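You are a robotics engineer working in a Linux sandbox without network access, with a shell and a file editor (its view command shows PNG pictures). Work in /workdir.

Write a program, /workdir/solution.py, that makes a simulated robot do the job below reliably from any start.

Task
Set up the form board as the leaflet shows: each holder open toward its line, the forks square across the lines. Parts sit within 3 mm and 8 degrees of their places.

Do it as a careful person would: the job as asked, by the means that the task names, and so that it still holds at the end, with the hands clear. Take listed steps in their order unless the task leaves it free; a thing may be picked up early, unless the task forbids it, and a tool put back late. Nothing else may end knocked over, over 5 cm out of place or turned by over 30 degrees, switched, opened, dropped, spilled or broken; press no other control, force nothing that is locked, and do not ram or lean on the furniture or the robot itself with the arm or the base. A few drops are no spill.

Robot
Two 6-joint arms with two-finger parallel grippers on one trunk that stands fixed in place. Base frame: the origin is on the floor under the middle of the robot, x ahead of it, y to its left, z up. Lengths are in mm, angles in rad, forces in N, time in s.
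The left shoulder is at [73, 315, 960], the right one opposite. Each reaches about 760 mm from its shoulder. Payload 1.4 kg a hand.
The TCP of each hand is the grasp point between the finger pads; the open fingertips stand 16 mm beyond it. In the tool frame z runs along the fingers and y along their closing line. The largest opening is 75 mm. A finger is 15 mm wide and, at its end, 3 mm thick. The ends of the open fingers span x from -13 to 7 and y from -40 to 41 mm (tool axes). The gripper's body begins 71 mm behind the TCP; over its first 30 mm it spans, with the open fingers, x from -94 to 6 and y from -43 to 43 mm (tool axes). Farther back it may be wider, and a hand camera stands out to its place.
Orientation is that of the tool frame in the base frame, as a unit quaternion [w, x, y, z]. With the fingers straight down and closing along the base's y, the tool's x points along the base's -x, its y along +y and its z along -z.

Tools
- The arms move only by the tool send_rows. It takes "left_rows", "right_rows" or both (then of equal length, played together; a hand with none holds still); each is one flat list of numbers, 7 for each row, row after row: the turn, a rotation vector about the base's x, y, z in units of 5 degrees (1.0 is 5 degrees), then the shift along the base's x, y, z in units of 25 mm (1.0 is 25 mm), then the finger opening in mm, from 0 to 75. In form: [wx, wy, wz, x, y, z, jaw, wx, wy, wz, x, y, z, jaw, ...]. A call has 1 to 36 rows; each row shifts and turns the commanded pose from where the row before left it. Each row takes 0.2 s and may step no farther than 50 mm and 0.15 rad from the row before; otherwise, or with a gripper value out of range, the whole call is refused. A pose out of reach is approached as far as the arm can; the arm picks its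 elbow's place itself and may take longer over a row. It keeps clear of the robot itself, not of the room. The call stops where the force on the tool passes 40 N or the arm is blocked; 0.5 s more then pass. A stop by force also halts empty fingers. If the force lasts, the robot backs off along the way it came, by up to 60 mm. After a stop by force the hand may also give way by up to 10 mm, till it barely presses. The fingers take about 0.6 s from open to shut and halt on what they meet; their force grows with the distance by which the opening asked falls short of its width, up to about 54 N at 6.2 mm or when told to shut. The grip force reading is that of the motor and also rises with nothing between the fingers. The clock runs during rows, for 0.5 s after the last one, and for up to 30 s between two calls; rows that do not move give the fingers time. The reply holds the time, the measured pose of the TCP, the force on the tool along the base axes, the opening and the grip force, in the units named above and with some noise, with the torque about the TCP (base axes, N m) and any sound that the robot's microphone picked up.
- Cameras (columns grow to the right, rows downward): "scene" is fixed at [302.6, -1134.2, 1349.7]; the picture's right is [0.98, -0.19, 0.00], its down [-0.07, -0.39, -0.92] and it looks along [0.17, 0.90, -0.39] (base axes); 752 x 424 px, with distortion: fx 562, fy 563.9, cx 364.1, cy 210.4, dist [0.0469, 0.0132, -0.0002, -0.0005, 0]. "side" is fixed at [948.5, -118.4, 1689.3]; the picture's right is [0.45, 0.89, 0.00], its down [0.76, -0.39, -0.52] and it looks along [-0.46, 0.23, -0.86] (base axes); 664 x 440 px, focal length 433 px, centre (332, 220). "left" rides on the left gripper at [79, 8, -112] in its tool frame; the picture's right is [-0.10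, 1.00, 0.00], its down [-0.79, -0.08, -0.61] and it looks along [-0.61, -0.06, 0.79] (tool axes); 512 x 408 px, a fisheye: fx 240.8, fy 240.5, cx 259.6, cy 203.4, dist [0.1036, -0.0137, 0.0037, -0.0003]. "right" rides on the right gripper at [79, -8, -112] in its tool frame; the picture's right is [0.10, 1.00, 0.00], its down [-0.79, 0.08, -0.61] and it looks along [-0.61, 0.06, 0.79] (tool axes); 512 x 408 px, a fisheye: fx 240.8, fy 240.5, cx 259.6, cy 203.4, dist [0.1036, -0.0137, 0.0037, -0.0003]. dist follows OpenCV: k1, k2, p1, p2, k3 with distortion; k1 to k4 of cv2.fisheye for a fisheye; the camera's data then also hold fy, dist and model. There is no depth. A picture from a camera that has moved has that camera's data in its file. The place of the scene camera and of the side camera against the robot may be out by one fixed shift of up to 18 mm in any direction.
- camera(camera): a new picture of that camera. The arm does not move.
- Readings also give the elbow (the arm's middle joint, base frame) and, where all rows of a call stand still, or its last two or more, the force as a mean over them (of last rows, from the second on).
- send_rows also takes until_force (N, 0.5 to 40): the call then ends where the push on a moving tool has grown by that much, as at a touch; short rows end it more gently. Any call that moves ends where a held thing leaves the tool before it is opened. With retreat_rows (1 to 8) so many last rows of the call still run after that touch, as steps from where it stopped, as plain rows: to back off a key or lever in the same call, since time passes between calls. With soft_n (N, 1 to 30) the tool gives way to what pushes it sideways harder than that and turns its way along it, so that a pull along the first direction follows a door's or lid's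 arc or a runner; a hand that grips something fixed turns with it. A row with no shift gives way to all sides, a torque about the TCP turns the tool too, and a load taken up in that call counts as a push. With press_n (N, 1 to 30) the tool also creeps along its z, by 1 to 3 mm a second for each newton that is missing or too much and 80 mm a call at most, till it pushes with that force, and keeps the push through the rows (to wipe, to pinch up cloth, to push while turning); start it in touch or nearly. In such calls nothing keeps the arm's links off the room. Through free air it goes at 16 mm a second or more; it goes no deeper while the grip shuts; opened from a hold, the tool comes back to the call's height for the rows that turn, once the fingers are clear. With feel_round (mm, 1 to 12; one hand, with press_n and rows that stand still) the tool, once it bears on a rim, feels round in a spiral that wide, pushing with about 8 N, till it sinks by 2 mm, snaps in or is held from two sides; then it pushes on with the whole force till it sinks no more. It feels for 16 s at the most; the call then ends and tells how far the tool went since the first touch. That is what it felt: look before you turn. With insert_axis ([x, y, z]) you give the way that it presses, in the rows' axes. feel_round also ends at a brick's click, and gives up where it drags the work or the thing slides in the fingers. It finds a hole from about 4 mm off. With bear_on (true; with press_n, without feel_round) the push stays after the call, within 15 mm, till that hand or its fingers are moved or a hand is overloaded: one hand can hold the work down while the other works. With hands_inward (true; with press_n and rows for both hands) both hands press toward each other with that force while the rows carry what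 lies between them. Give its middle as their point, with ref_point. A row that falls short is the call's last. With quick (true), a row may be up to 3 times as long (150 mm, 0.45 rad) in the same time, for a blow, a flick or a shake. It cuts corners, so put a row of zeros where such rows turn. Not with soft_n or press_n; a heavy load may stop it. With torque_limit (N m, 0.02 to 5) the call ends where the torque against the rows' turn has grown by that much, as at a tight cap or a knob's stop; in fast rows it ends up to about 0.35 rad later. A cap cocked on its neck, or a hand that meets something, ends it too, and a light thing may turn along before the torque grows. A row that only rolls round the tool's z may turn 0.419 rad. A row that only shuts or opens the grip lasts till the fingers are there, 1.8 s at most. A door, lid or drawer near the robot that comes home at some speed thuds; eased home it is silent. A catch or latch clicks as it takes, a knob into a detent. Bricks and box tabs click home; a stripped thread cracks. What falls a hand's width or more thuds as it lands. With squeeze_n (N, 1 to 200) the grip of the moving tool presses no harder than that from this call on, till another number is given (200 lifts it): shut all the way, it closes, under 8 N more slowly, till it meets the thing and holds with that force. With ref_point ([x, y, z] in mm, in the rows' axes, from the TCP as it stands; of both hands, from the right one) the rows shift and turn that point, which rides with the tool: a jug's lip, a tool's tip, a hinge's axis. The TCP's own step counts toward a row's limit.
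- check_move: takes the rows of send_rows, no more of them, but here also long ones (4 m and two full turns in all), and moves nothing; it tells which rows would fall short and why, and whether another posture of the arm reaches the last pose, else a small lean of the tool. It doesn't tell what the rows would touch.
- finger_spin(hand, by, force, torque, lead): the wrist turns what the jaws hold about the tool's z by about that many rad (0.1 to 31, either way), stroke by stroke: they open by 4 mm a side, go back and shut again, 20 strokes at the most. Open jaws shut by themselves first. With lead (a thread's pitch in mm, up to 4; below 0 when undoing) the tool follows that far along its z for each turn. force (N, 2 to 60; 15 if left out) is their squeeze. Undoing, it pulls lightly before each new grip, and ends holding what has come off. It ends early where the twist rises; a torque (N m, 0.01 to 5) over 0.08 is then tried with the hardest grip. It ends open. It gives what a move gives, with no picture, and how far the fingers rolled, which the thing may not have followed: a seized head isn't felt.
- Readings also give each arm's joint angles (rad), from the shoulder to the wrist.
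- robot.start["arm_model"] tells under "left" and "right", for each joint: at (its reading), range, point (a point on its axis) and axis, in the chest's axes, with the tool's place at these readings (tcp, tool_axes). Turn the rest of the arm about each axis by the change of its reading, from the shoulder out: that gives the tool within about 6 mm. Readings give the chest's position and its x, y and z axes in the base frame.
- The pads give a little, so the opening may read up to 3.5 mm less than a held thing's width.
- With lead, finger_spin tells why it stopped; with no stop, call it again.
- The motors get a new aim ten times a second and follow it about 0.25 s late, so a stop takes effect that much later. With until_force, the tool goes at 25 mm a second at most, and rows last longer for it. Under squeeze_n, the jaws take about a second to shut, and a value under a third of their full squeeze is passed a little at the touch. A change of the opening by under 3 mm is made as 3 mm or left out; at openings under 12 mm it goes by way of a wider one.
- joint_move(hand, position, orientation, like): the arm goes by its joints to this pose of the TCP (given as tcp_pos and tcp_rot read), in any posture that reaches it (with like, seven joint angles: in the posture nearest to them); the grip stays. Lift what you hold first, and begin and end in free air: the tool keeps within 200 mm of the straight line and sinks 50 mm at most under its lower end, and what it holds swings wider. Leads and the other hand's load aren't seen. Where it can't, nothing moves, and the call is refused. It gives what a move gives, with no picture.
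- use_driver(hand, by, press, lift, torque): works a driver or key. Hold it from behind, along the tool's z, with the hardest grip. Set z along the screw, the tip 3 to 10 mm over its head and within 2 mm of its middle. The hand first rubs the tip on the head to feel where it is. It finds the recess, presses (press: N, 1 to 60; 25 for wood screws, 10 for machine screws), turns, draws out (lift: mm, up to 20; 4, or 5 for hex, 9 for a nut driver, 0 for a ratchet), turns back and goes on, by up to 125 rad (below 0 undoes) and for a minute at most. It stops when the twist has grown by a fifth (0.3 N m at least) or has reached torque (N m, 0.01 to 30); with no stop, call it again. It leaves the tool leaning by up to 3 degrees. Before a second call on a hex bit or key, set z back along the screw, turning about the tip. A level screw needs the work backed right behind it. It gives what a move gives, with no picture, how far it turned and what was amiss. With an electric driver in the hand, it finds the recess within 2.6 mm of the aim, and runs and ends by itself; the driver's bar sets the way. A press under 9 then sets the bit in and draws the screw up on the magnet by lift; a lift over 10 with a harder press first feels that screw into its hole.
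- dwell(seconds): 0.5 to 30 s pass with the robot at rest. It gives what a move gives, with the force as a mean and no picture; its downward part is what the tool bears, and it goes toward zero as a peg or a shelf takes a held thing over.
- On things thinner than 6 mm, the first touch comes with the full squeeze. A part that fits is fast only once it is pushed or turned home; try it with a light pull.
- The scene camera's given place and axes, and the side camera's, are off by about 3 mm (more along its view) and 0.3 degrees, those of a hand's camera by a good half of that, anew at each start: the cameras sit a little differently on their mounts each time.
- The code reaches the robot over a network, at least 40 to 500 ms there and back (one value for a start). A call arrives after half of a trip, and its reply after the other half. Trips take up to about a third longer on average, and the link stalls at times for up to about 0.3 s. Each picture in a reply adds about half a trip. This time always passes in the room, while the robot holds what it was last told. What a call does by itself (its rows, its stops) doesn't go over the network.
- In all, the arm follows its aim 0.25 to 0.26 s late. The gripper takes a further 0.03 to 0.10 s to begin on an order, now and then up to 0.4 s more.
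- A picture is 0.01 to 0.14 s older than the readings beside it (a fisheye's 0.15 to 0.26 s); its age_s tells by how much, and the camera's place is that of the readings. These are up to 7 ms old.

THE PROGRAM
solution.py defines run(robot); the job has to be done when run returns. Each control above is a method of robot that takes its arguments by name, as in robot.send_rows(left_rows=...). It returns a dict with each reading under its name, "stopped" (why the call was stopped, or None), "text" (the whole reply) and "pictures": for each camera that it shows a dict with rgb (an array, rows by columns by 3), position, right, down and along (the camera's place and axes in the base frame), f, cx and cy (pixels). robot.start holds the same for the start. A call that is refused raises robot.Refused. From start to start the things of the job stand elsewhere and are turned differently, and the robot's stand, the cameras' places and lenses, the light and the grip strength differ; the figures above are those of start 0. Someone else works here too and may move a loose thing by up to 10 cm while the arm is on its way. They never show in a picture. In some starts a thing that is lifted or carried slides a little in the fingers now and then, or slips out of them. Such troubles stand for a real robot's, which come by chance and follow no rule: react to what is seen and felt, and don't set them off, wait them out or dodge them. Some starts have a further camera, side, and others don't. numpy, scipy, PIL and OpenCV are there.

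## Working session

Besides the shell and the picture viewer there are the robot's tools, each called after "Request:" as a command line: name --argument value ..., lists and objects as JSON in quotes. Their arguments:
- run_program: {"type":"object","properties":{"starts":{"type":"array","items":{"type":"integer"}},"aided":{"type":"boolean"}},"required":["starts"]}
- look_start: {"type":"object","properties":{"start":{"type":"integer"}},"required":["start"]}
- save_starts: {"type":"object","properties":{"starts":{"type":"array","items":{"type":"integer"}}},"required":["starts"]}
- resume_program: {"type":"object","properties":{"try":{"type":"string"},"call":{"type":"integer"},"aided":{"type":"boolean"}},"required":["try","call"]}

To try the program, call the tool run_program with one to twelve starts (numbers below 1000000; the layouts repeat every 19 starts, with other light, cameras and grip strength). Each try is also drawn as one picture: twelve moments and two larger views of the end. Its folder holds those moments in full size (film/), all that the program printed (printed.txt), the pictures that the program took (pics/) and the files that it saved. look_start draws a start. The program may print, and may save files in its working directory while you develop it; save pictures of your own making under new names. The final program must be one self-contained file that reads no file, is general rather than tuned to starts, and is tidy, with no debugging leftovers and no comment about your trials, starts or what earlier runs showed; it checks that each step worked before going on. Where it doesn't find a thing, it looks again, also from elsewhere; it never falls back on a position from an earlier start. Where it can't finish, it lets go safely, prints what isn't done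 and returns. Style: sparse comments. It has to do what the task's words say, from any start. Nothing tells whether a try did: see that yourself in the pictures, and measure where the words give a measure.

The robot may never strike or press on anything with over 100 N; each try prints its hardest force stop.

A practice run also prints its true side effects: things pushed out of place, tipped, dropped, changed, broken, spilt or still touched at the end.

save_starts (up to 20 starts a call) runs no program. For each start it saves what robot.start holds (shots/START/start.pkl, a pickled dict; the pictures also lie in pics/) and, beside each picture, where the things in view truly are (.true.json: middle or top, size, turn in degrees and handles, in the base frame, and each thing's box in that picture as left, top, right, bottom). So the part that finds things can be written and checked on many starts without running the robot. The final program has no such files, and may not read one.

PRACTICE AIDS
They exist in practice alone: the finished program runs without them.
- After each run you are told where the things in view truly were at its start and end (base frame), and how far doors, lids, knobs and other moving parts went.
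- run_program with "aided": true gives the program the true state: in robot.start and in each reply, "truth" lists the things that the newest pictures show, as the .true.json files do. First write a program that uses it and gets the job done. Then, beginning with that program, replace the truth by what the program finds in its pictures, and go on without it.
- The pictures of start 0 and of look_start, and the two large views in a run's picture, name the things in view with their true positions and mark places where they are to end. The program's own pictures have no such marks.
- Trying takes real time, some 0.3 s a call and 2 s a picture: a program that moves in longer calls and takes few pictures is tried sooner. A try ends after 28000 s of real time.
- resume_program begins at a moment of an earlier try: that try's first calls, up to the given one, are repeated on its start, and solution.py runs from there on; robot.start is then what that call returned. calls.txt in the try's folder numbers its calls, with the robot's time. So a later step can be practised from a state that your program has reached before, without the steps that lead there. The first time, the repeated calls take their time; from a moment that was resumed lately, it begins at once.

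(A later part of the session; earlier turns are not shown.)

```bash
cd /workdir && cat src/30_view.py; cat src/50_finding.py
```

```text
# ---------------------------------------------------------------- pictures

def sample(image, uv):
    uv = np.asarray(uv, np.float32)
    flat = uv.reshape(-1, 2)
    if not len(flat):
        return np.zeros(uv.shape[:-1] + image.shape[2:], image.dtype)
    grid = np.resize(flat, (-(-len(flat) // 1024), 1024, 2))
    out = cv2.remap(image, grid, None, cv2.INTER_LINEAR, borderMode=cv2.BORDER_REPLICATE)
    return out.reshape((-1,) + image.shape[2:])[:len(flat)].reshape(uv.shape[:-1] + image.shape[2:])


def peak(score, steps):
    """Place and height of each row's maximum, between the samples."""
    k = np.clip(score.argmax(1), 1, len(steps) - 2)
    rows = np.arange(len(score))
    a, b, c = score[rows, k - 1], score[rows, k], score[rows, k + 1]
    between = np.clip(0.5 * (a - c) / np.minimum(a - 2 * b + c, -1e-9), -1, 1)
    inner = (b >= a) & (b >= c)
    return steps[k] + between * (steps[1] - steps[0]), np.where(inner, b, -np.inf), k


FAR = 5000
NUDGE = 1e-4
NUDGES = [twist(d * NUDGE) for d in np.eye(6)]
Fix = collections.namedtuple("Fix", "T covariance at A b marks share expected")


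class Lens:
    def __init__(self, picture):
        self.focal = np.array([picture["f"], picture.get("fy", picture["f"])])
        self.centre = np.array([picture["cx"], picture["cy"]])
        self.k = np.asarray(picture["dist"], float)
        self.size = np.array(picture["rgb"].shape[1::-1])
        self.grid = self.rays(np.stack(np.meshgrid(*map(np.arange, self.size)), -1))

    def stretch(self, t):
        t2 = t * t
        return 1 + t2 * (self.k[0] + t2 * (self.k[1] + t2 * (self.k[2] + t2 * self.k[3])))

    def project(self, X):
        r = np.hypot(X[..., 0], X[..., 1]) + 1e-9
        t = np.minimum(np.arctan2(r, X[..., 2]), 1.6)
        return X[..., :2] * (t * self.stretch(t) / r)[..., None] * self.focal + self.centre

    def rays(self, uv):
        xy = (np.asarray(uv, float) - self.centre) / self.focal
        t = d = norm(xy) + 1e-12
        for _ in range(8):
            t = d / self.stretch(t)
        return np.concatenate([xy * (np.sin(t) / d)[..., None], np.cos(t)[..., None]], -1)

    def hand_depth(self, mount, jaw):
        coarse = hand_depth(mount[:3, 3], self.grid[::2, ::2] @ mount[:3, :3].T, jaw)
        return cv2.erode(self.full(np.minimum(coarse, FAR).astype(np.uint16)), np.ones((5, 5)))

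    def full(self, half):
        return np.repeat(np.repeat(half, 2, 0), 2, 1)[:self.size[1], :self.size[0]]

    def inside(self, uv, border=3):
        return (((uv >= border) & (uv <= self.size - 1 - border)).all(-1)
                & (norm((uv - self.centre) / self.focal) < 1.16 - border / self.focal[0]))


class View:
    """A hand picture. T is the camera's pose, mount its pose in the tool frame."""

    def __init__(self, picture, lens, mount, T, jaw):
        self.raw, self.lens, self.mount, self.T, self.jaw = picture["rgb"], lens, mount, T, jaw
        self.hand = lens.hand_depth(mount, jaw)
        rgb = self.rgb
        self.ink = np.log(rgb.min(2) + 8)
        self.white = np.percentile(rgb.mean(2), 97)
        self.spots = self.dark_spots(rgb.mean(2))

    @property
    def rgb(self):
        return cv2.GaussianBlur(self.raw.astype(np.float32), (0, 0), 0.6)

    @property
    def tool(self):
        return self.T @ inv(self.mount)

    def project(self, P, T=None):
        return self.lens.project(carry(inv(self.T if T is None else T), P))

    def rays(self, uv):
        return self.lens.rays(uv) @ self.T[:3, :3].T

    def doubt(self, point):
        """Covariance of the turn about a point, and of its shift, that the doubt in the camera's pose makes."""
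        R = self.T[:3, :3]
        J = np.block([[R, np.zeros((3, 3))], [np.cross(R.T, point - self.T[:3, 3]).T, R]])
        return J @ self.covariance @ J.T

    def hand_at(self, uv):
        at = np.clip(np.rint(uv).astype(int), 0, self.lens.size - 1)
        return self.hand[at[..., 1], at[..., 0]]

    def unhidden(self, P, things=(), T=None):
        """Which points are in the picture and hidden neither by the hand nor by the things."""
        T = self.T if T is None else T
        uv, offset = self.project(P, T), P - T[:3, 3]
        reach, rays = norm(offset), unit(offset)
        seen = self.lens.inside(uv) & (self.hand_at(uv) > reach)
        for model, at in things:
            to = carry(at, model.middle) - T[:3, 3]
            near = seen & (norm(np.cross(rays, to)) < model.radius + 1)
            if near.any():
                seen[near] = depth(model.solids, carry(inv(at), T[:3, 3]), rays[near] @ at[:3, :3]) > reach[near] - 1
        return seen

    @staticmethod
    def dark_spots(gray):
        """Middles of the round dark spots on a light ground."""
        ground = cv2.morphologyEx(gray, cv2.MORPH_CLOSE, cv2.getStructuringElement(cv2.MORPH_ELLIPSE, (27, 27)))
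        dark = (ground - gray) / (ground + 1) * (ground > 0.45 * np.percentile(ground, 90))
        labels, _ = ndimage.label(dark > 0.45)
        spots = [(-99.0, -99.0)]
        for i, where in enumerate(ndimage.find_objects(labels)):
            m = labels[where] == i + 1
            if 3 <= m.sum() <= 400 and max(m.shape) < 3 * min(m.shape) and m.mean() > 0.5:
                y, x = ndimage.center_of_mass(m * (dark[where] - 0.4))
                spots.append((x + where[1].start, y + where[0].start))
        return np.array(spots)

    def match_marks(self, T, reach, things):
        """Pairs board marks with the picture: points, image normals, targets along them, and spreads."""
        holes = HOLE_MARKS[self.unhidden(HOLE_MARKS, things, T)]
        holes = holes[(T[2, 3] - holes[:, 2]) / norm(holes - T[:3, 3]) ** 2 > 1 / 900]
        gap, k = cKDTree(self.spots).query(self.project(holes, T))
        expected = 2 * len(holes)
        holes, spots = holes[gap < reach + 0.5], self.spots[k[gap < reach + 0.5]]
        found = [(holes, np.tile(n, (len(holes), 1)), spots @ n, 0.2 + 45 / norm(holes - T[:3, 3]), np.ones(len(holes)))
                 for n in np.eye(2)]

        seen = self.unhidden(LINE_POINTS, things, T)
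        P, along, width = LINE_POINTS[seen], LINE_ALONG[seen], LINE_WIDTH[seen]
        uv = self.project(P, T)
        tangent = unit(self.project(P + along, T) - uv)
        n = tangent[:, ::-1] * (1, -1)
        wide = width * np.abs(((self.project(P + np.cross(along, UP), T) - uv) * n).sum(1))
        steps = np.arange(-reach - 0.5, reach + 0.6, 0.5)

        def profile(aside):
            at = uv[:, None] + (steps + aside[:, None])[..., None] * n[:, None]
            return np.mean([sample(self.ink, at + s * tangent[:, None]) for s in (-1.5, 0, 1.5)], 0)

        core = np.maximum(wide / 2 - 1, 0.3)
        a, b = profile(-wide / 2 - 2), profile(wide / 2 + 2)
        ridge = (a + b - profile(-core) - profile(core)) / 2
        offset, height, k = peak(ridge - 0.6 * np.abs(a - b), steps)
        paper = np.minimum(a, b)[np.arange(len(k)), k] > np.log(0.45 * self.white)
        good = paper & (height > 0.04 + 0.07 * np.minimum(wide, 3)) & (wide > 0.25) & (wide < 16)
        plain = 0.25 * ((wide > 1.2) & (wide < 16))
        found.append((P[good], n[good], ((uv * n).sum(1) + offset)[good], np.where(width[good] > 1, 0.45, 0.7), plain[good]))
        return [np.concatenate(x) for x in zip(*found)], expected + plain.sum()

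    def register(self, start, covariance, things=(), T=None, widest=None):
        """Fits the camera's pose to the board's marks, given its expected pose and the covariance of that."""
        T = start if T is None else T
        prior = np.linalg.inv(covariance)
        spread = np.sqrt(np.trace(covariance[:3, :3]) + np.trace(covariance[3:, 3:]) / 200 ** 2) * self.lens.focal[0]
        widest = widest or np.clip(2.5 * spread, 3, 10)
        for reach in [r for r in (10, 7, 4.5, 3) if r <= widest] + [2, 2]:
            (P, n, target, sigma, worth), expected = self.match_marks(T, reach, things)
            for _ in range(4):
                uv = self.project(P, T)
                miss = target - (uv * n).sum(1)
                J = np.stack([((self.project(P, T @ d) - uv) * n).sum(1) / NUDGE for d in NUDGES], 1)
                w = 1 / sigma / (1 + (miss / (0.3 * reach)) ** 2)
                A, b, at = J * w[:, None], miss * w, T
                T = T @ twist(np.linalg.solve(A.T @ A + prior, A.T @ b - prior @ untwist(inv(start) @ T)))
        marks = float(worth @ np.exp(-(miss / 1.2) ** 2))
        reduced = np.linalg.qr(np.vstack([np.c_[A, b], np.zeros((7, 7))]), mode="r")[:6]
        share = marks / max(expected, 1)
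        return Fix(T, np.linalg.inv(A.T @ A + prior), at, reduced[:, :6], reduced[:, 6], marks, share, expected)

    def board_white(self):
        P = np.stack(np.meshgrid(np.arange(-140, 141, 7), np.arange(-230, 231, 7), [0.0]), -1).reshape(-1, 3)
        seen = sample(self.rgb, self.project(P[self.unhidden(P)]))
        return np.median(seen[seen.sum(1) >= np.median(seen.sum(1))], 0) if len(seen) > 40 else np.full(3, self.white)

    def board_guesses(self, T, count=8):
        """Camera poses that lay the board's holes on the dark spots; only T's height and tilt need be near."""
        votes = []
        yaws = rot(UP * rad(np.arange(-30, 31, 3.0))[:, None])
        holes = HOLE_MARKS @ np.swapaxes(yaws, 1, 2)
        for ax, ay in itertools.product(rad(np.arange(-8, 9, 2.0)), repeat=2):
            R = rot((ax, ay, 0)) @ T[:3, :3]
            rays = self.lens.rays(self.spots[1:]) @ R.T
            rays = rays[rays[:, 2] < -0.4]
            centres = (rays * T[2, 3] / -rays[:, 2:])[None, :, None, :2] - holes[:, None, :, :2]
            for yaw, found in zip(yaws, centres):
                cell = np.clip(found.reshape(-1, 2) / 6 + 100, 0, 199).astype(int)
                grid = np.bincount(cell @ (200, 1), minlength=200 ** 2).reshape(200, 200).astype(np.float32)
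                grid = cv2.GaussianBlur(grid[1:-1, 1:-1], (3, 3), 1.0)
                best = (np.array(np.unravel_index(grid.argmax(), grid.shape)) - 98.5) * 6
                votes.append((grid.max(), inv(pose(yaw, (*best, 0))) @ pose(R, (0, 0, T[2, 3]))))
        return [v[1] for v in sorted(votes, key=lambda v: -v[0])[:count]]

# ---------------------------------------------------------------- what the pixels speak for

# hue, its leeway, and the least saturation
HUES = {"red": (1, 9, 0.44), "orange": (23, 8, 0.44), "yellow": (51, 10, 0.44), "green": (126, 13, 0.33), "blue": (230, 16, 0.44)}


def ramp(x, a, b):
    return np.clip((x - a) / (b - a), 0, 1)


def disc(r):
    return cv2.getStructuringElement(cv2.MORPH_ELLIPSE, (2 * r + 1, 2 * r + 1))


def shrunk(mask, r):
    return cv2.erode(mask.astype(np.uint8), disc(r)) > 0


class Evidence:
    """Per pixel, from -100 to 100, how much it speaks for each colour being there instead of the bare station."""

    def __init__(self, view, solids, balls):
        lens, eye = view.lens, view.T[:3, 3].astype(np.float32)
        rays = (lens.grid[::2, ::2] @ view.T[:3, :3].T).astype(np.float32)
        hits = np.array([s.hit(eye, rays) for s in solids])
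        far = np.minimum(hits.min(0), FAR)
        tag = np.where(far < FAR, np.array([s.tag for s in solids])[hits.argmin(0)], "")
        for ball in balls - eye:
            covered = (rays @ ball > np.sqrt(max(ball @ ball - 65 ** 2, 1))) & (far > norm(ball))
            far[covered], tag[covered] = norm(ball), "arm"
        P = eye + rays * far[..., None]
        slack = int(np.clip(1.5 + 1.5 * np.sqrt(np.trace(view.doubt(carry(view.T, 250 * UP))[3:, 3:])), 2, 6))
        inside = lens.inside(np.stack(np.meshgrid(*map(np.arange, lens.size)), -1))
        free = inside & (view.hand == FAR)
        bench = lens.full((tag == "bench") & (P[..., 2] > TABLE - 1) & (np.abs(P[..., :2] - (120, 0)) < (320, 675)).all(-1))
        top = ((tag == "board") | (tag == "rack")) & (P[..., 2] > -0.1)
        ink = sample(INK, (P[..., :2] + INK_ORIGIN)[..., ::-1]) < slack * far / lens.focal[0]
        self.bench, top = shrunk(bench & free, slack), shrunk(lens.full(top) & free, slack)
        self.plain, self.printed = top & ~lens.full(ink), top & lens.full(ink)
        self.open = lens.full(np.isin(tag, ("bench", "board", "rack", ""))) & free
        self.front = np.where(inside, np.minimum(lens.full(far), view.hand), 0).astype(np.uint16)

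        whites = view.arm.whites or [np.full(3, view.white)]
        hue, saturation, value = cv2.split(cv2.cvtColor(view.rgb / np.median(whites, 0).astype(np.float32), cv2.COLOR_RGB2HSV))
        lit = ramp(value, 0.03, 0.09)
        member = {c: ramp(saturation, s, s + 0.16) * ramp(np.abs((hue - h + 180) % 360 - 180), w + 6, w)
                  for c, (h, w, s) in HUES.items()}
        maps = {c: lit * (2 * m - 1) for c, m in member.items()}
        maps["mat"] = ramp(saturation, 0.14, 0.24) * ramp(np.abs(hue - 162), 28, 18) * lit
        neutral = np.maximum(ramp(saturation, 0.25, 0.13), ramp(saturation * value, 0.05, 0.025))
        shade, wide_shade = (1 - value / (cv2.morphologyEx(value, cv2.MORPH_CLOSE, np.ones((n, n))) + 0.01) for n in (17, 49))

        def against_ground(could_be, on_top, on_ink=0.0):
            sure = np.where(self.bench, 1, np.where(self.plain, on_top, on_ink * top))
            return could_be * (1 + sure) - 1

        maps["white"] = against_ground(neutral * np.maximum(ramp(value, 0.14, 0.3), ~self.bench), 0)
        maps["white or shadow"] = against_ground(neutral * ramp(value, 0.14, 0.3), 0.9 * ramp(wide_shade, 0.07, 0.2) - 0.2)
        maps["black"] = against_ground(neutral * ramp(value, 0.38, 0.24), 1, 0.6)
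        maps["steel"] = against_ground(np.maximum(neutral * (0.7 + 0.3 * ramp(value, 0.1, 0.2)), 0.6 * ramp(value, 0.25, 0.15)),
                                       1.7 * ramp(shade, 0.08, 0.26) - 0.7)
        maps["bore"] = 2 * ramp(shade, 0.15, 0.45) * ramp(value, 0.6, 0.4) - 1
        self.maps = {c: (100 * m).astype(np.int8) for c, m in maps.items()}

    def hints(self, colour):
        return self.maps["white or shadow" if colour == "white" else colour]

    def cover(self, view, model, T):
        """Leaves out what a held part hides."""
        hidden = np.zeros(self.front.shape, np.uint8)
        cv2.fillConvexPoly(hidden, cv2.convexHull(view.project(carry(T, model.hull)).astype(np.int32)), 1)
        hidden = ~shrunk(hidden == 0, 6)
        self.front[hidden], self.open[hidden] = 0, False


class Patch:
    """A straightened cut-out of a picture round a point, on which poses of one part are scored."""

    def __init__(self, view, centre, radius, colour, things):
        self.view, self.colour, self.model = view, colour, MODELS[colour]
        self.eye, evidence = view.T[:3, 3], view.evidence
        to = centre - self.eye
        self.frame = pose(align(view.T[:3, 2], unit(to)) @ view.T[:3, :3], self.eye)
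        self.focal = min(1.1 * view.lens.focal[0], 1.3 * norm(to))
        self.half = int(self.focal * radius / norm(to)) + 2
        xy = np.moveaxis(np.mgrid[-self.half:self.half + 1, -self.half:self.half + 1][::-1], 0, -1) / self.focal
        local = unit(np.dstack([xy, np.ones(xy.shape[:2])]))
        rays = local @ self.frame[:3, :3].T
        uv = view.lens.project(rays @ view.T[:3, :3]).astype(np.float32)

        def cut(image, how=cv2.INTER_LINEAR):
            return cv2.remap(image.astype(np.float32), uv, None, how)

        front, taken = cut(evidence.front, cv2.INTER_NEAREST), np.zeros(xy.shape[:2], bool)
        for model, T in things:
            near = norm(np.cross(rays, carry(T, model.middle) - self.eye)) < model.radius
            if near.any():
                there = depth(model.solids, carry(inv(T), self.eye), rays[near] @ T[:3, :3])
                front[near] = np.minimum(front[near], there)
                taken[near] |= np.isfinite(there) & (model is self.model or colour in ("white", "black"))
        front[[0, -1]] = front[:, [0, -1]] = 0
        self.front = (cv2.erode(front, np.ones((2, 2))) * local[..., 2] + 2.5).astype(np.float32).ravel()
        taken = ~shrunk(~taken, 2)
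        maps = np.array([cut(evidence.maps[c]) / 100 for c in (colour, "steel", "bore")])
        maps = np.where(taken, np.minimum(maps, 0), maps)
        beside_colour = ramp(cv2.dilate(maps[0], disc(2)), 0, 0.6)
        if colour in HUES:
            # the steel mirrors the part's colour
            maps[1] = np.maximum(maps[1], beside_colour * (1.1 - 0.5 * maps[0]) - 1)

        self.image = view.rgb
        image = np.log(cut(self.image) + 40)
        if colour == "white":
            image, own = 1.6 * image - 1.3 * cv2.GaussianBlur(image, (0, 0), 2.5), 1 - cut(evidence.printed)
        else:
            own = cut(evidence.bench | evidence.plain) * (0.5 if colour in HUES else 1)
            own = np.maximum(own, beside_colour)
        gx, gy = (cv2.Sobel(image, cv2.CV_32F, *d) / 8 for d in ((1, 0), (0, 1)))
        field = np.dstack([(gy * gy - gx * gx).mean(2), -2 * (gx * gy).mean(2)])
        size = np.sqrt(norm(field)) + 1e-6
        weight = ramp(size, 0.006, 0.04) * (size / cv2.dilate(size, np.ones((3, 3)))) ** 1.5
        field *= (weight * (0.3 + 0.7 * own) * ~taken / size ** 2)[..., None]
        self.maps = [np.ravel([cv2.GaussianBlur(m, (0, 0), s) for m in maps]) for s in (0.5, 1.3)]
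        self.fields = [(cv2.GaussianBlur(field, (0, 0), s) * gain).reshape(-1, 2) for s, gain in ((0.7, 1.2), (1.8, 1.7))]
        self.worth = min((240 / norm(to)) ** 2, 1.3)

    def measure(self, T, coarse=0):
        """Per pose: the evidence inside the outline, that of the edges, and how much of the part is in sight."""
        t, side = self.model.templates, 2 * self.half + 1
        M = (inv(self.frame) @ T).astype(np.float32)
        R, p = np.swapaxes(M[:, :3, :3], 1, 2), M[:, None, :3, 3]
        k = (-(R @ (M[:, :3, :3] @ self.model.middle + M[:, :3, 3])[..., None])[..., 0] @ SIGHTS.T).argmax(1)

        def place(P):
            X = P @ R + p
            xy = X[..., :2] / np.maximum(X[..., 2:], 1)
            at = np.clip(xy * np.float32(self.focal) + np.float32(self.half + 0.5), 0, side - 1).astype(np.int32)
            index = at[..., 1] * side + at[..., 0]
            return xy, index, X[..., 2] < self.front[index]

        _, index, seen = place(t.spots[k])
        area = t.areas[k] * seen
        inside = (area * self.maps[coarse][index + t.tags[k] * side * side]).sum(1)
        xy, index, seen = place(t.points[k])
        along = t.along[k] @ R
        dx, dy = (along[..., i] - along[..., 2] * xy[..., i] for i in (0, 1))
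        length, field = np.hypot(dx, dy) + 1e-9, self.fields[coarse][index]
        match = np.maximum((field[..., 0] * (dx * dx - dy * dy) + field[..., 1] * 2 * dx * dy) / length, 0)
        edges = ((match - 0.2 * length) * seen * t.weights[k]).sum(1)
        return inside * self.model.boost[0], edges * self.model.boost[1], area.sum(1) / t.areas[k].sum(1)


def match(patches, T, coarse=0):
    total = sum(p.worth * (inside + 0.6 * edges) for p in patches for inside, edges, _ in [p.measure(T, coarse)])
    return total / sum(p.worth for p in patches)


# ---------------------------------------------------------------- fitting a part's pose

def support_gap(model, T, solids):
    """How far the part is above what could bear it; below zero it is sunk in."""
    P = carry(T, model.few_points)
    gap = distance(solids, P)
    sunk = (gap < 0) & (P[..., 2] > -17) & (model.few_points[:, 2] < -0.5)
    if sunk.any():
        gap[sunk] = np.maximum(gap[sunk], 6 - HOLES.query(P[sunk][:, :2], distance_upper_bound=20)[0])
    return gap.min(-1)


def moved_about(T, centre, step):
    """Poses turned about a point of theirs and shifted, both in the outer frame's axes."""
    R, at = rot(step[..., :3]) @ T[..., :3, :3], carry(T, centre) + step[..., 3:]
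    return pose(R, at - R @ centre)


def climb(score, T, centre, spread, random, counts, coarse_rounds, brood=14):
    """Improves the best poses by shrinking random steps; score takes poses and whether the search is still coarse."""
    value = score(T, 1)
    for k, count in enumerate(counts):
        T = T[np.argsort(-value)[:count]]
        steps = random.normal(size=(len(T), brood + 2 * k, 6)) * spread * 0.75 ** k
        steps *= random.random(steps.shape) < 0.6
        steps[:, 0] = 0
        tried = moved_about(T[:, None], centre, steps)
        values = score(tried.reshape(-1, 4, 4), int(k < coarse_rounds)).reshape(len(T), -1)
        T, value = tried[np.arange(len(T)), values.argmax(1)], values.max(1)
    order = np.argsort(-value)
    return T[order], value[order]


def distinct(model, T, count):
    kept = [0]
    for k in range(1, len(T)):
        if len(kept) < count and model.apart(T[kept], T[k])[1].min() > 0.45:
            kept.append(k)
    return kept


def edge_pulls(patch, T, reach):
    """Least-squares rows that pull the part's edges onto the picture's, for a step as in moved_about."""
    view, model = patch.view, patch.model
    edge = model.outline(carry(inv(T), patch.eye))
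    X = carry(inv(patch.frame) @ T, edge.points)
    at = np.clip(X[:, :2] / X[:, 2:] * patch.focal + patch.half + 0.5, 0, 2 * patch.half).astype(int)
    seen = X[:, 2] < patch.front[at @ (1, 2 * patch.half + 1)] - 1
    W, along = carry(T, edge.points[seen]), edge.along[seen] @ T[:3, :3].T
    uv = view.project(W)
    tangent = view.project(W + along) - uv
    n = unit(tangent)[:, ::-1] * (1, -1)
    steps = np.arange(-reach - 1, reach + 1.1, 0.5)
    profile = sample(patch.image, uv[:, None] + steps[:, None] * n[:, None])
    slope = norm(profile[:, 2:] - profile[:, :-2])
    offset, height, _ = peak(slope * np.exp(-0.3 * (steps[1:-1] / reach) ** 2), steps[1:-1])
    good = height > 4
    weight = (ramp(height, 2, 14) * np.sqrt(np.minimum(norm(tangent) / 4, 1)) * (0.6 + 0.4 * edge.rim[seen]))[good]
    W, uv, n, offset = W[good], uv[good], n[good], offset[good]
    slopes = np.stack([((view.project(W + 0.01 * d) - uv) * n).sum(1) / 0.01 for d in np.eye(3)], 1)
    rows = np.c_[np.cross(W - carry(T, model.centre), slopes), slopes, offset]
    return rows * (weight / 0.6 / (1 + (offset / (0.5 * reach)) ** 2))[:, None]


def polish(patches, T, prior, pulls=None):
    """Fits the edges to below a pixel. prior is the covariance of T; pulls gives further rows for a pose."""
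    model, start, root = patches[0].model, T, np.linalg.inv(np.linalg.cholesky(prior))
    for reach in (2.5, 2, 2, 1.5, 1.5):
        gone = np.r_[rotvec(T[:3, :3] @ start[:3, :3].T), carry(T, model.centre) - carry(start, model.centre)]
        rows = [np.c_[root, -root @ gone]] + ([pulls(T)] if pulls else [])
        for patch in patches:
            reduced = np.linalg.qr(np.vstack([edge_pulls(patch, T, reach), np.zeros((7, 7))]), mode="r")[:6]
            centre = carry(T, model.centre)
            sight = np.r_[0, 0, 0, unit(centre - patch.eye)] * 0.012 * norm(centre - patch.eye)
            noise = np.diag([1e-4] * 3 + [0.02] * 3) + np.outer(sight, sight)
            if patch is not patches[-1]:
                noise += patch.view.doubt(centre) + patches[-1].view.doubt(centre)
            rows.append(np.linalg.solve(np.linalg.cholesky(np.eye(6) + reduced[:, :6] @ noise @ reduced[:, :6].T), reduced))
        A = np.vstack(rows)
        covariance = np.linalg.inv(A[:, :6].T @ A[:, :6])
        T = moved_about(T, model.centre, covariance @ A[:, :6].T @ A[:, 6])
    return T, covariance


def hole_of(model, T):
    """The pose in which the part would sit if its pins are in holes now, else None."""
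    tips = carry(T, model.pins - PIN_LENGTH * UP)
    gap, k = HOLES.query(tips[:, :2])
    if gap.max() > 5 or tips[:, 2].max() > -5 or T[2, 2] < 0.95 or len(set(k)) < len(k):
        return None
    holes = HOLE_MARKS[k] * (1, 1, 0)
    way = holes[1] - holes[0] if len(k) > 1 else T[:3, 0]
    return pose(rot(UP * np.arctan2(way[1], way[0])), holes.mean(0))


def resting_pulls(model, solids):
    """Rows for polish that keep a part on what bears it, or in its holes."""
    def pulls(T):
        seat, lever = hole_of(model, T), T[:3, 3] - carry(T, model.centre)
        rows, lean = [], np.cross(T[:3, 2], UP)
        if seat is not None:
            rows += [np.r_[np.cross(lever, d), d, d @ (seat - T)[:3, 3]] / s for d, s in zip(np.eye(3), (0.5, 0.5, 3))]
        else:
            gap = support_gap(model, T, solids)
            rows.append(np.r_[0, 0, 0, UP, -gap] / (0.7 + 0.25 * gap ** 2))
        if seat is not None or T[2, 2] > np.cos(0.14):
            spread = 0.008 if seat is not None else 0.006 + 2 * lean @ lean
            rows += [np.r_[d, 0, 0, 0, d @ lean] / spread for d in np.eye(3)[:2]]
        return np.array(rows)
    return pulls


def seeds_near(model, centre, random, count=1500):
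    R = Rotation.random(count, random_state=random).as_matrix()
    R[::5] = rot(UP * random.uniform(0, 2 * PI, (len(R[::5]), 1)))
    scatter = 7 if model in (POST, NEST) else 4
    seeds = [pose(R, centre + random.normal(size=(count, 3)) * scatter - R @ model.centre)]
    if len(model.pins) == 1:
        yaws = rot(UP * np.arange(0, PI, 0.15 if model.symmetry else 9)[:, None])
        seeds += [pose(yaws, (*HOLES.data[k], 0)) for k in HOLES.query_ball_point(centre[:2], 25)]
    return np.concatenate(seeds + [T[None] for _, T in PLACES if norm(T[:2, 3] - centre[:2]) < 25])


def blobs(view, colour):
    """Rays through the middles of the patches of a colour, and how far the station lies behind them."""
    hints = view.evidence.hints(colour)
    mask = cv2.morphologyEx(((hints > 25) & view.evidence.open).astype(np.uint8), cv2.MORPH_CLOSE, disc(1))
    count, labels, _, middles = cv2.connectedComponentsWithStats(cv2.morphologyEx(mask, cv2.MORPH_OPEN, disc(1)))
    pixels = np.bincount(labels[hints > 62], minlength=count)
    rays, eye = view.rays(middles[1:]), view.T[:3, 3]
    reach = eye[2] / np.maximum(-rays[:, 2], 1e-3)
    area = pixels[1:] * (reach / view.lens.focal[0]) ** 2
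    keep = (reach < 520) & (area > (50 if colour == "black" else 110)) & (area < 9000)
    return rays[keep], reach[keep]
```

```bash
cd /workdir; wc -l src/*; cat src/65_lookout*
```

```text
   233 src/10_base.py
   125 src/20_station.py
   131 src/25_parts.py
   201 src/30_view.py
   327 src/40_arm.py
    54 src/45_ground.py
   292 src/50_finding.py
   141 src/60_workplace.py
   318 src/65_lookout.py
   269 src/70_planning.py
   286 src/80_handling.py
   119 src/90_job.py
  2496 total

# ---------------------------------------------------------------- keeping track of the parts

Fit = collections.namedtuple("Fit", "T covariance value inside edges lead views", defaults=[2])
CLEAR_LEAD = 0.12


class Part:
    def __init__(self, colour, fit, since):
        self.colour, self.model, self.since = colour, MODELS[colour], since
        self.failures = self.relays = self.drags = 0
        self.take(fit)

    def take(self, fit):
        self.fit, self.T = fit, fit.T

    @property
    def centre(self):
        return carry(self.T, self.model.centre)


def sits(part, colour, place):
    if part.colour != colour or part.T is None:
        return False
    lowered = shift(-UP * np.clip(part.T[2, 3], -1.5, 1.5)) @ part.T
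    return np.all(np.less(part.model.apart(lowered, place), (2.3, rad(5.5))))


class Lookout(Workplace):
    def __init__(self, robot):
        super().__init__(robot)
        self.stocked, self.lost = False, {}

    def read_views(self, views):
        for view in views:
            view.evidence = Evidence(view, self.solids, view.balls)

    def find_leaflet(self):
        """Lays the leaflet's foot where no picture shows the mat, with mat round it."""
        cells = np.stack(np.meshgrid(np.arange(100, 500, 3.0), np.arange(-480, 480, 3.0), [TABLE], indexing="ij"), -1)[:, :, 0]
        mat = np.zeros(cells.shape[:2], np.float32)
        for view in self.views:
            seen = view.evidence.maps["mat"] * view.evidence.bench / np.float32(100)
            uv = view.project(cells)
            mat += sample(seen, uv) * view.lens.inside(uv) * (norm(cells - view.T[:3, 3]) < 600)
        mat = cv2.GaussianBlur(ramp(mat, 0.3, 1), (0, 0), 1)

        def border(out):
            return np.array([(-out, y, 0) for y in np.linspace(-210, 210, 43)]
                            + [(x, s * (210 + out), 0) for s in (1, -1) for x in np.arange(0, 90, 6)])

        def score(T):
            def seen(P):
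                return sample(mat, ((carry(T, P)[..., :2] - cells[0, 0, :2]) / 3)[..., ::-1]).mean(1)
            return seen(border(5)) + seen(border(16)) - 2 * seen(border(-5)) - 2 * seen(border(-25) + (10, 0, 0))

        best, spread = np.array([230, 0, 0.0]), np.array([90, 170, 0.45])
        for k in range(7):
            tried = best + self.random.uniform(-1, 1, (3000 if k else 12000, 3)) * spread * 0.45 ** k
            T = pose(rot(UP * tried[:, 2:]), tried * (1, 1, 0))
            value = score(T)
            best = tried[value.argmax()]
        if value.max() > 0.6:
            self.leaflet = T[value.argmax()]
            self.set_station()

    def best_views(self, views, centre, things, count=4):
        """The pictures that show a place best, from different sides, oldest first; the newest is preferred."""
        P = centre + 9 * np.vstack([np.eye(3), -np.eye(3)[:2], np.zeros(3)])
        rays = unit(np.array([v.T[:3, 3] for v in views]) - centre)
        worth = np.array([self.shown(v, P, things).mean() ** 2 * min((230 / norm(v.T[:3, 3] - centre)) ** 2, 1.3) for v in views])
        chosen, least = [], 0.12 * worth.max()
        worth[-1] *= 2
        while len(chosen) < count and worth.max() > least:
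            chosen.append(worth.argmax())
            worth *= np.clip(angle(rays, rays[chosen[-1]]) / 0.6, 0.3, 1)
            worth[chosen] = 0
        return [views[k] for k in sorted(chosen)]

    @staticmethod
    def shown(view, P, things=()):
        at = np.clip(np.rint(view.project(P)).astype(int), 0, view.lens.size - 1)
        return view.unhidden(P, things) & (view.evidence.front[at[..., 1], at[..., 0]] > norm(P - view.T[:3, 3]) - 3)

    def fit(self, colour, centre, views, things, guess=None, search=False, loyalty=0):
        """The pose of a part near a place: searched among all poses, or only near a guess, which loyalty favours."""
        model = MODELS[colour]
        patches = [Patch(v, centre, model.reach + 18, colour, things) for v in views]
        bearing = [s for s in self.solids if s.distance(centre) < model.radius + 25]

        def score(T, coarse=0):
            gap = support_gap(model, T, bearing)
            unlikely = np.minimum(0.03 * np.maximum(gap - 1.5, 0), 0.4) + 0.06 * np.maximum(-gap - 1.5, 0)
            return match(patches, T, coarse) - unlikely * (0.4 if coarse else 1)

        if guess is None or search:
            T = seeds_near(model, centre, self.random)
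            T, _ = climb(score, T, model.centre, np.repeat([0.3, 4], 3), self.random, (90, 50, 30, 16, 8, 5), 4)
            best = T[distinct(model, T, 3)] if guess is None else np.array([T[0], guess])
            T = np.concatenate([best[1:], best[0] @ model.lookalikes])
            T, value = climb(score, T, model.centre, np.repeat([0.12, 2.5], 3), self.random, (26, 14, 8, 6, 5, 4), 2, 24)
        else:
            T, value = climb(score, guess[None], model.centre, np.repeat([0.06, 2], 3), self.random, (1,) * 6, 2, 50)
        rivals = [k for k in distinct(model, T, 3) if value[k] > value[0] - 0.2]
        prior = np.diag(np.repeat([0.08, 4.0], 3) ** 2)
        fits = [polish(patches, T[k], prior, resting_pulls(model, bearing)) for k in rivals]
        poses = np.array([f[0] for f in fits])
        values = np.maximum(score(poses), value[rivals] - 0.03)
        best = (values if guess is None else values + loyalty * (model.apart(poses, guess)[1] < 0.3)).argmax()
        inside, edges, seen = sum(p.worth * np.array(p.measure(fits[best][0][None]))[:, 0] for p in patches)
        lead = values[best] - np.max(np.delete(values, best), initial=values[best] - 0.25)
        return Fit(*fits[best], values[best], inside / (seen + 0.05), edges / (seen + 0.05), lead, len(views))

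    def candidates(self, colour, views):
        """Places where patches of a colour in the pictures agree, with their votes."""
        found = [(v.T[:3, 3], ray, reach) for v in views for ray, reach in zip(*blobs(v, colour))]
        if not found:
            return []
        heights = np.arange(-10, {"orange": 36, "black": 14}.get(colour, 24), 3.0)
        P = np.array([eye + np.outer(reach + heights / ray[2], ray) for eye, ray, reach in found])
        above = P[..., 2] - self.station.top(P)
        votes, weight = np.zeros(P.shape[:2]), np.full(P.shape[:2], 0.3)
        for v in views:
            worth = self.shown(v, P) * np.minimum((260 / norm(P - v.T[:3, 3])) ** 2, 1)
            votes += worth * sample(cv2.blur(v.evidence.hints(colour) / np.float32(100), (5, 5)), v.project(P))
            weight += worth
        votes = votes / weight - 0.002 * np.abs(above - 18) - 2 * ((above < 2) | (above > 70))
        best = votes.argmax(1)
        return sorted(((votes[i, k], P[i, k], found[i][0]) for i, k in enumerate(best)), key=lambda c: -c[0])

    def explained(self, P, eye, without=None):
        """Whether a known part lies on the line from the eye through the point."""
        rays = unit(P + 2.5 * np.vstack([np.eye(3), -np.eye(3)]) - eye)
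        return any(np.isfinite(depth(m.solids, carry(inv(T), eye), rays @ T[:3, :3])).any()
                   for m, T in self.things(without) if norm(np.cross(rays[0], carry(T, m.middle) - eye)) < m.radius + 5)

    def loose(self, colour=None):
        return [p for p in self.parts if colour in (None, p.colour) and not any(sits(p, *place) for place in PLACES)]

    def missing(self, colour):
        return STOCK[colour] - sum(p.colour == colour for p in self.parts)

    def detect(self, views, colours=("red", "blue", "yellow", "green", "orange", "black", "white")):
        """Adds the parts of these colours that the pictures show and that are not known yet."""
        for colour in colours:
            tried = []
            for vote, P, eye in self.candidates(colour, views):
                surplus = self.missing(colour) <= 0
                if vote < (0.4 if surplus else 0.08) or len(tried) > 12:
                    break
                if self.explained(P, eye) or any(norm(P - Q) < 9 for Q in tried):
                    continue
                tried.append(P)
                chosen = self.best_views(views, P, self.things())
                fit = chosen and self.fit(colour, P, chosen, self.things())
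                if fit and self.believable(colour, fit) and fit.value > 0.55 * surplus:
                    self.parts.append(Part(colour, fit, views[0].number))

    def believable(self, colour, fit, part=None):
        mine = carry(fit.T, MODELS[colour].few_points)
        overlap = max((np.mean(distance(m.solids, carry(inv(T), mine)) < -1) for m, T in self.things(part)), default=0)
        least = 0.17 if colour == "white" and self.station.top(carry(fit.T, NEST.centre)) > -10 else 0.3
        return fit.value > least and fit.inside + 0.6 * fit.edges > 1.2 * least and overlap < 0.1

    def views_since(self, number):
        return [v for v in self.views if v.number >= number]

    def refit(self, part, search=False):
        views = self.views_since(part.since)
        views = views and self.best_views(views, part.centre, self.things(part))
        if views:
            loyalty = 0.15 * (hole_of(part.model, part.T) is not None)
            part.take(self.fit(part.colour, part.centre, views, self.things(part), part.T, search, loyalty))

    def take_stock(self):
        """Reads the pictures so far: the leaflet's place, then the parts."""
        for view in self.views:
            view.arm.replace(view, self.things())
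        self.read_views(self.views)
        self.find_leaflet()
        self.read_views(self.views)
        self.detect(self.views)
        for view in self.views:
            view.arm.replace(view, self.things())
        for part in self.parts:
            self.refit(part, search=part.fit.lead < CLEAR_LEAD)
        self.stocked = True

    def forget(self, part, where, since):
        self.parts.remove(part)
        self.lost[part.colour] = where, since

    def review(self, view):
        """Follows what a new picture shows to have changed."""
        for part in [p for p in self.loose() if p.T is not None and p.since <= view.number]:
            things = self.things(part)
            if norm(part.centre - view.T[:3, 3]) > 340 or self.shown(view, carry(part.T, part.model.hull), things).mean() < 0.3:
                continue
            patch = Patch(view, part.centre, part.model.reach + 4, part.colour, things)
            inside, edges, seen = np.ravel(patch.measure(part.T[None], 1))
            if seen < 0.6 or (inside + 0.6 * edges) / seen > 0.5 * min(part.fit.value, 1):
                continue
            fit = self.fit(part.colour, part.centre, [view], things, part.T, True)
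            self.log('review', part.colour, part.centre, np.array([inside, edges, seen, part.fit.value]), np.array(fit[2:]), np.array(part.model.apart(fit.T, part.T)))  #dev
            if not self.believable(part.colour, fit, part):
                if fit.inside < -0.15 or inside / seen < -0.3:
                    self.forget(part, part.centre, view.number)
            elif fit.value > inside + 0.6 * edges + 0.35 and np.any(np.greater(part.model.apart(fit.T, part.T), (5, 0.3))):
                part.take(fit)
                part.since = view.number
        self.detect([view])

    def look(self, arm):
        view = self.picture(arm)
        if self.stocked:
            self.read_views([view])
            if view.sure:
                self.review(view)
        return view

    def sight(self, arm, cameras, P, ground):
        """How well each camera pose shows each point, from 0 to 1."""
        X = carry(inv(cameras), P)
        uv, reach = arm.lens.project(X), norm(X)
        at = np.clip(uv.astype(int), 0, arm.lens.size - 1)
        rays = unit(cameras[:, None, :3, 3] - P)
        seen = arm.lens.inside(uv, 25) & arm.open_view[at[..., 1], at[..., 0]] & ground.in_sight(P, rays)
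        return seen * np.minimum((270 / reach) ** 2, 1) * np.clip(rays[..., 2] * 2.2 - 0.45, 0, 1)

    def viewpoints(self, arm, count=500, heights=(95, 230)):
        q = self.postures(arm, count, heights)
        q = q[self.room(arm, q, self.ground(), 75, other=arm.partner.home) > 19]
        return q, arm.links(q)[0] @ arm.mount(arm.x)

    def go_and_look(self, arm, q, worth):
        """Looks from the best posture that can be reached."""
        detour = (np.abs(q - arm.q) * (1, 1, 1, 0.7, 0.7, 0.5)).max(1)
        for k in np.argsort(-worth / (1 + 0.25 * detour))[:6]:
            if worth[k] > 0 and self.go(arm, q[k], 75):
                return self.look(arm)

    def survey(self, P, need, least=3.0, most=12, until=lambda: False):
        """Takes pictures till the points have been seen as well as needed, as far as they can be."""
        need, eyes = need * np.ones(len(P)), []
        for arm in self.busiest_first():
            mine = arm.side * (P[:, 1] - (self.arms[0].root(self.arms[0].x)[1, 3] + 300)) > -60
            for _ in range(most):
                q, cameras = self.viewpoints(arm)
                if len(arm.fixes) < 2:
                    worth = self.sight(arm, cameras, HOLE_MARKS + (0, 0, 5), self.ground()).sum(1) * least
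                else:
                    worth = np.minimum(self.sight(arm, cameras, P[mine], self.ground()), np.minimum(need[mine], 0.7)).sum(1)
                if not len(q) or worth.max() < least or until():
                    break
                novelty = np.min([ramp(norm(cameras[:, :3, 3] - eye), -50, 130) for eye in eyes] + [np.ones(len(q))], axis=0)
                view = self.go_and_look(arm, q, worth * novelty)
                if view and view.sure:
                    eyes.append(view.T[:3, 3])
                    need = np.maximum(need - np.minimum(self.sight(arm, view.T[None], P, self.ground())[0], 0.7), 0)

    def bench_points(self, step=28):
        P = np.stack(np.meshgrid(np.arange(-195, 320, step), np.arange(-620, 621, step), [0.0]), -1).reshape(-1, 3)
        P[:, 2] = self.station.top(P) + 12
        reach = np.min([arm.distance(P) for arm in self.arms], axis=0)
        return P[(P[:, 2] < 14) & (P[:, 2] > TABLE) & (reach < 740)]

    def search(self, colour):
        """Looks for a part: round where it was last seen, then all over the bench."""
        where, since = self.lost.pop(colour, (None, 0))
        P, known = self.bench_points(20), self.missing(colour)
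        areas = [] if where is None else [P[norm((P - where)[:, :2]) < r] for r in (115, 240)]
        for area in areas + [P]:
            since = next(self.numbers) if area is P else since
            self.survey(area, 1.1, max(len(area) / 150, 2), until=lambda: self.missing(colour) < known)
            if self.missing(colour) >= known and self.views_since(since):
                self.detect(self.views_since(since), [colour])
            if self.missing(colour) < known:
                return

    def gone(self, part, views):
        """Whether the pictures speak against a part being there. A nest on the white board is told by its bore."""
        seat = hole_of(part.model, part.T)
        if part.colour != "white" or seat is None:
            return part.fit.value < -0.02
        hole, bore = carry(seat, np.outer((-2.2, 29.7), UP))
        gaps = [norm(v.spots - v.project(bore)).min() for v in views
                if v.unhidden(bore[None], self.things(part))[0] and unit(v.T[:3, 3] - bore)[2] > 0.55
                and norm(v.project(bore) - v.project(hole)) > 5]
        return part.fit.value < 0.12 and min(gaps, default=0) > 3

    def relocate(self, part, views):
        """Tries whether a part that matches poorly matches better at a patch of its colour nearby."""
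        things, tried = self.things(part), [part.centre]
        for vote, P, eye in self.candidates(part.colour, views):
            new = norm(P - part.centre) < 70 and norm(P - tried).min() > 9 and not self.explained(P, eye, part)
            chosen = new and vote > 0.08 and len(tried) < 4 and self.best_views(views, P, things)
            if chosen:
                tried.append(P)
                fit = self.fit(part.colour, P, chosen, things)
                if fit.value > part.fit.value + 0.1 and self.believable(part.colour, fit, part):
                    part.take(fit)

    def inspect(self, parts):
        """Looks at parts afresh, from more than one side."""
        if not parts:
            return
        since = next(self.numbers)
        self.survey(np.array([p.centre + (0, 0, p.model.reach) for p in parts]), 1.1, 0.25, 5)
        views = self.views_since(since)
        for part in parts:
            if part in self.parts and views and self.best_views(views, part.centre, self.things(part)):
                part.since = since
                self.refit(part, search=True)
                if part.fit.value < 0.6 and hole_of(part.model, part.T) is None:
                    self.relocate(part, views)
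                self.log_part('inspected', part)  #dev
                if self.gone(part, views):
                    self.forget(part, part.centre, since)
```

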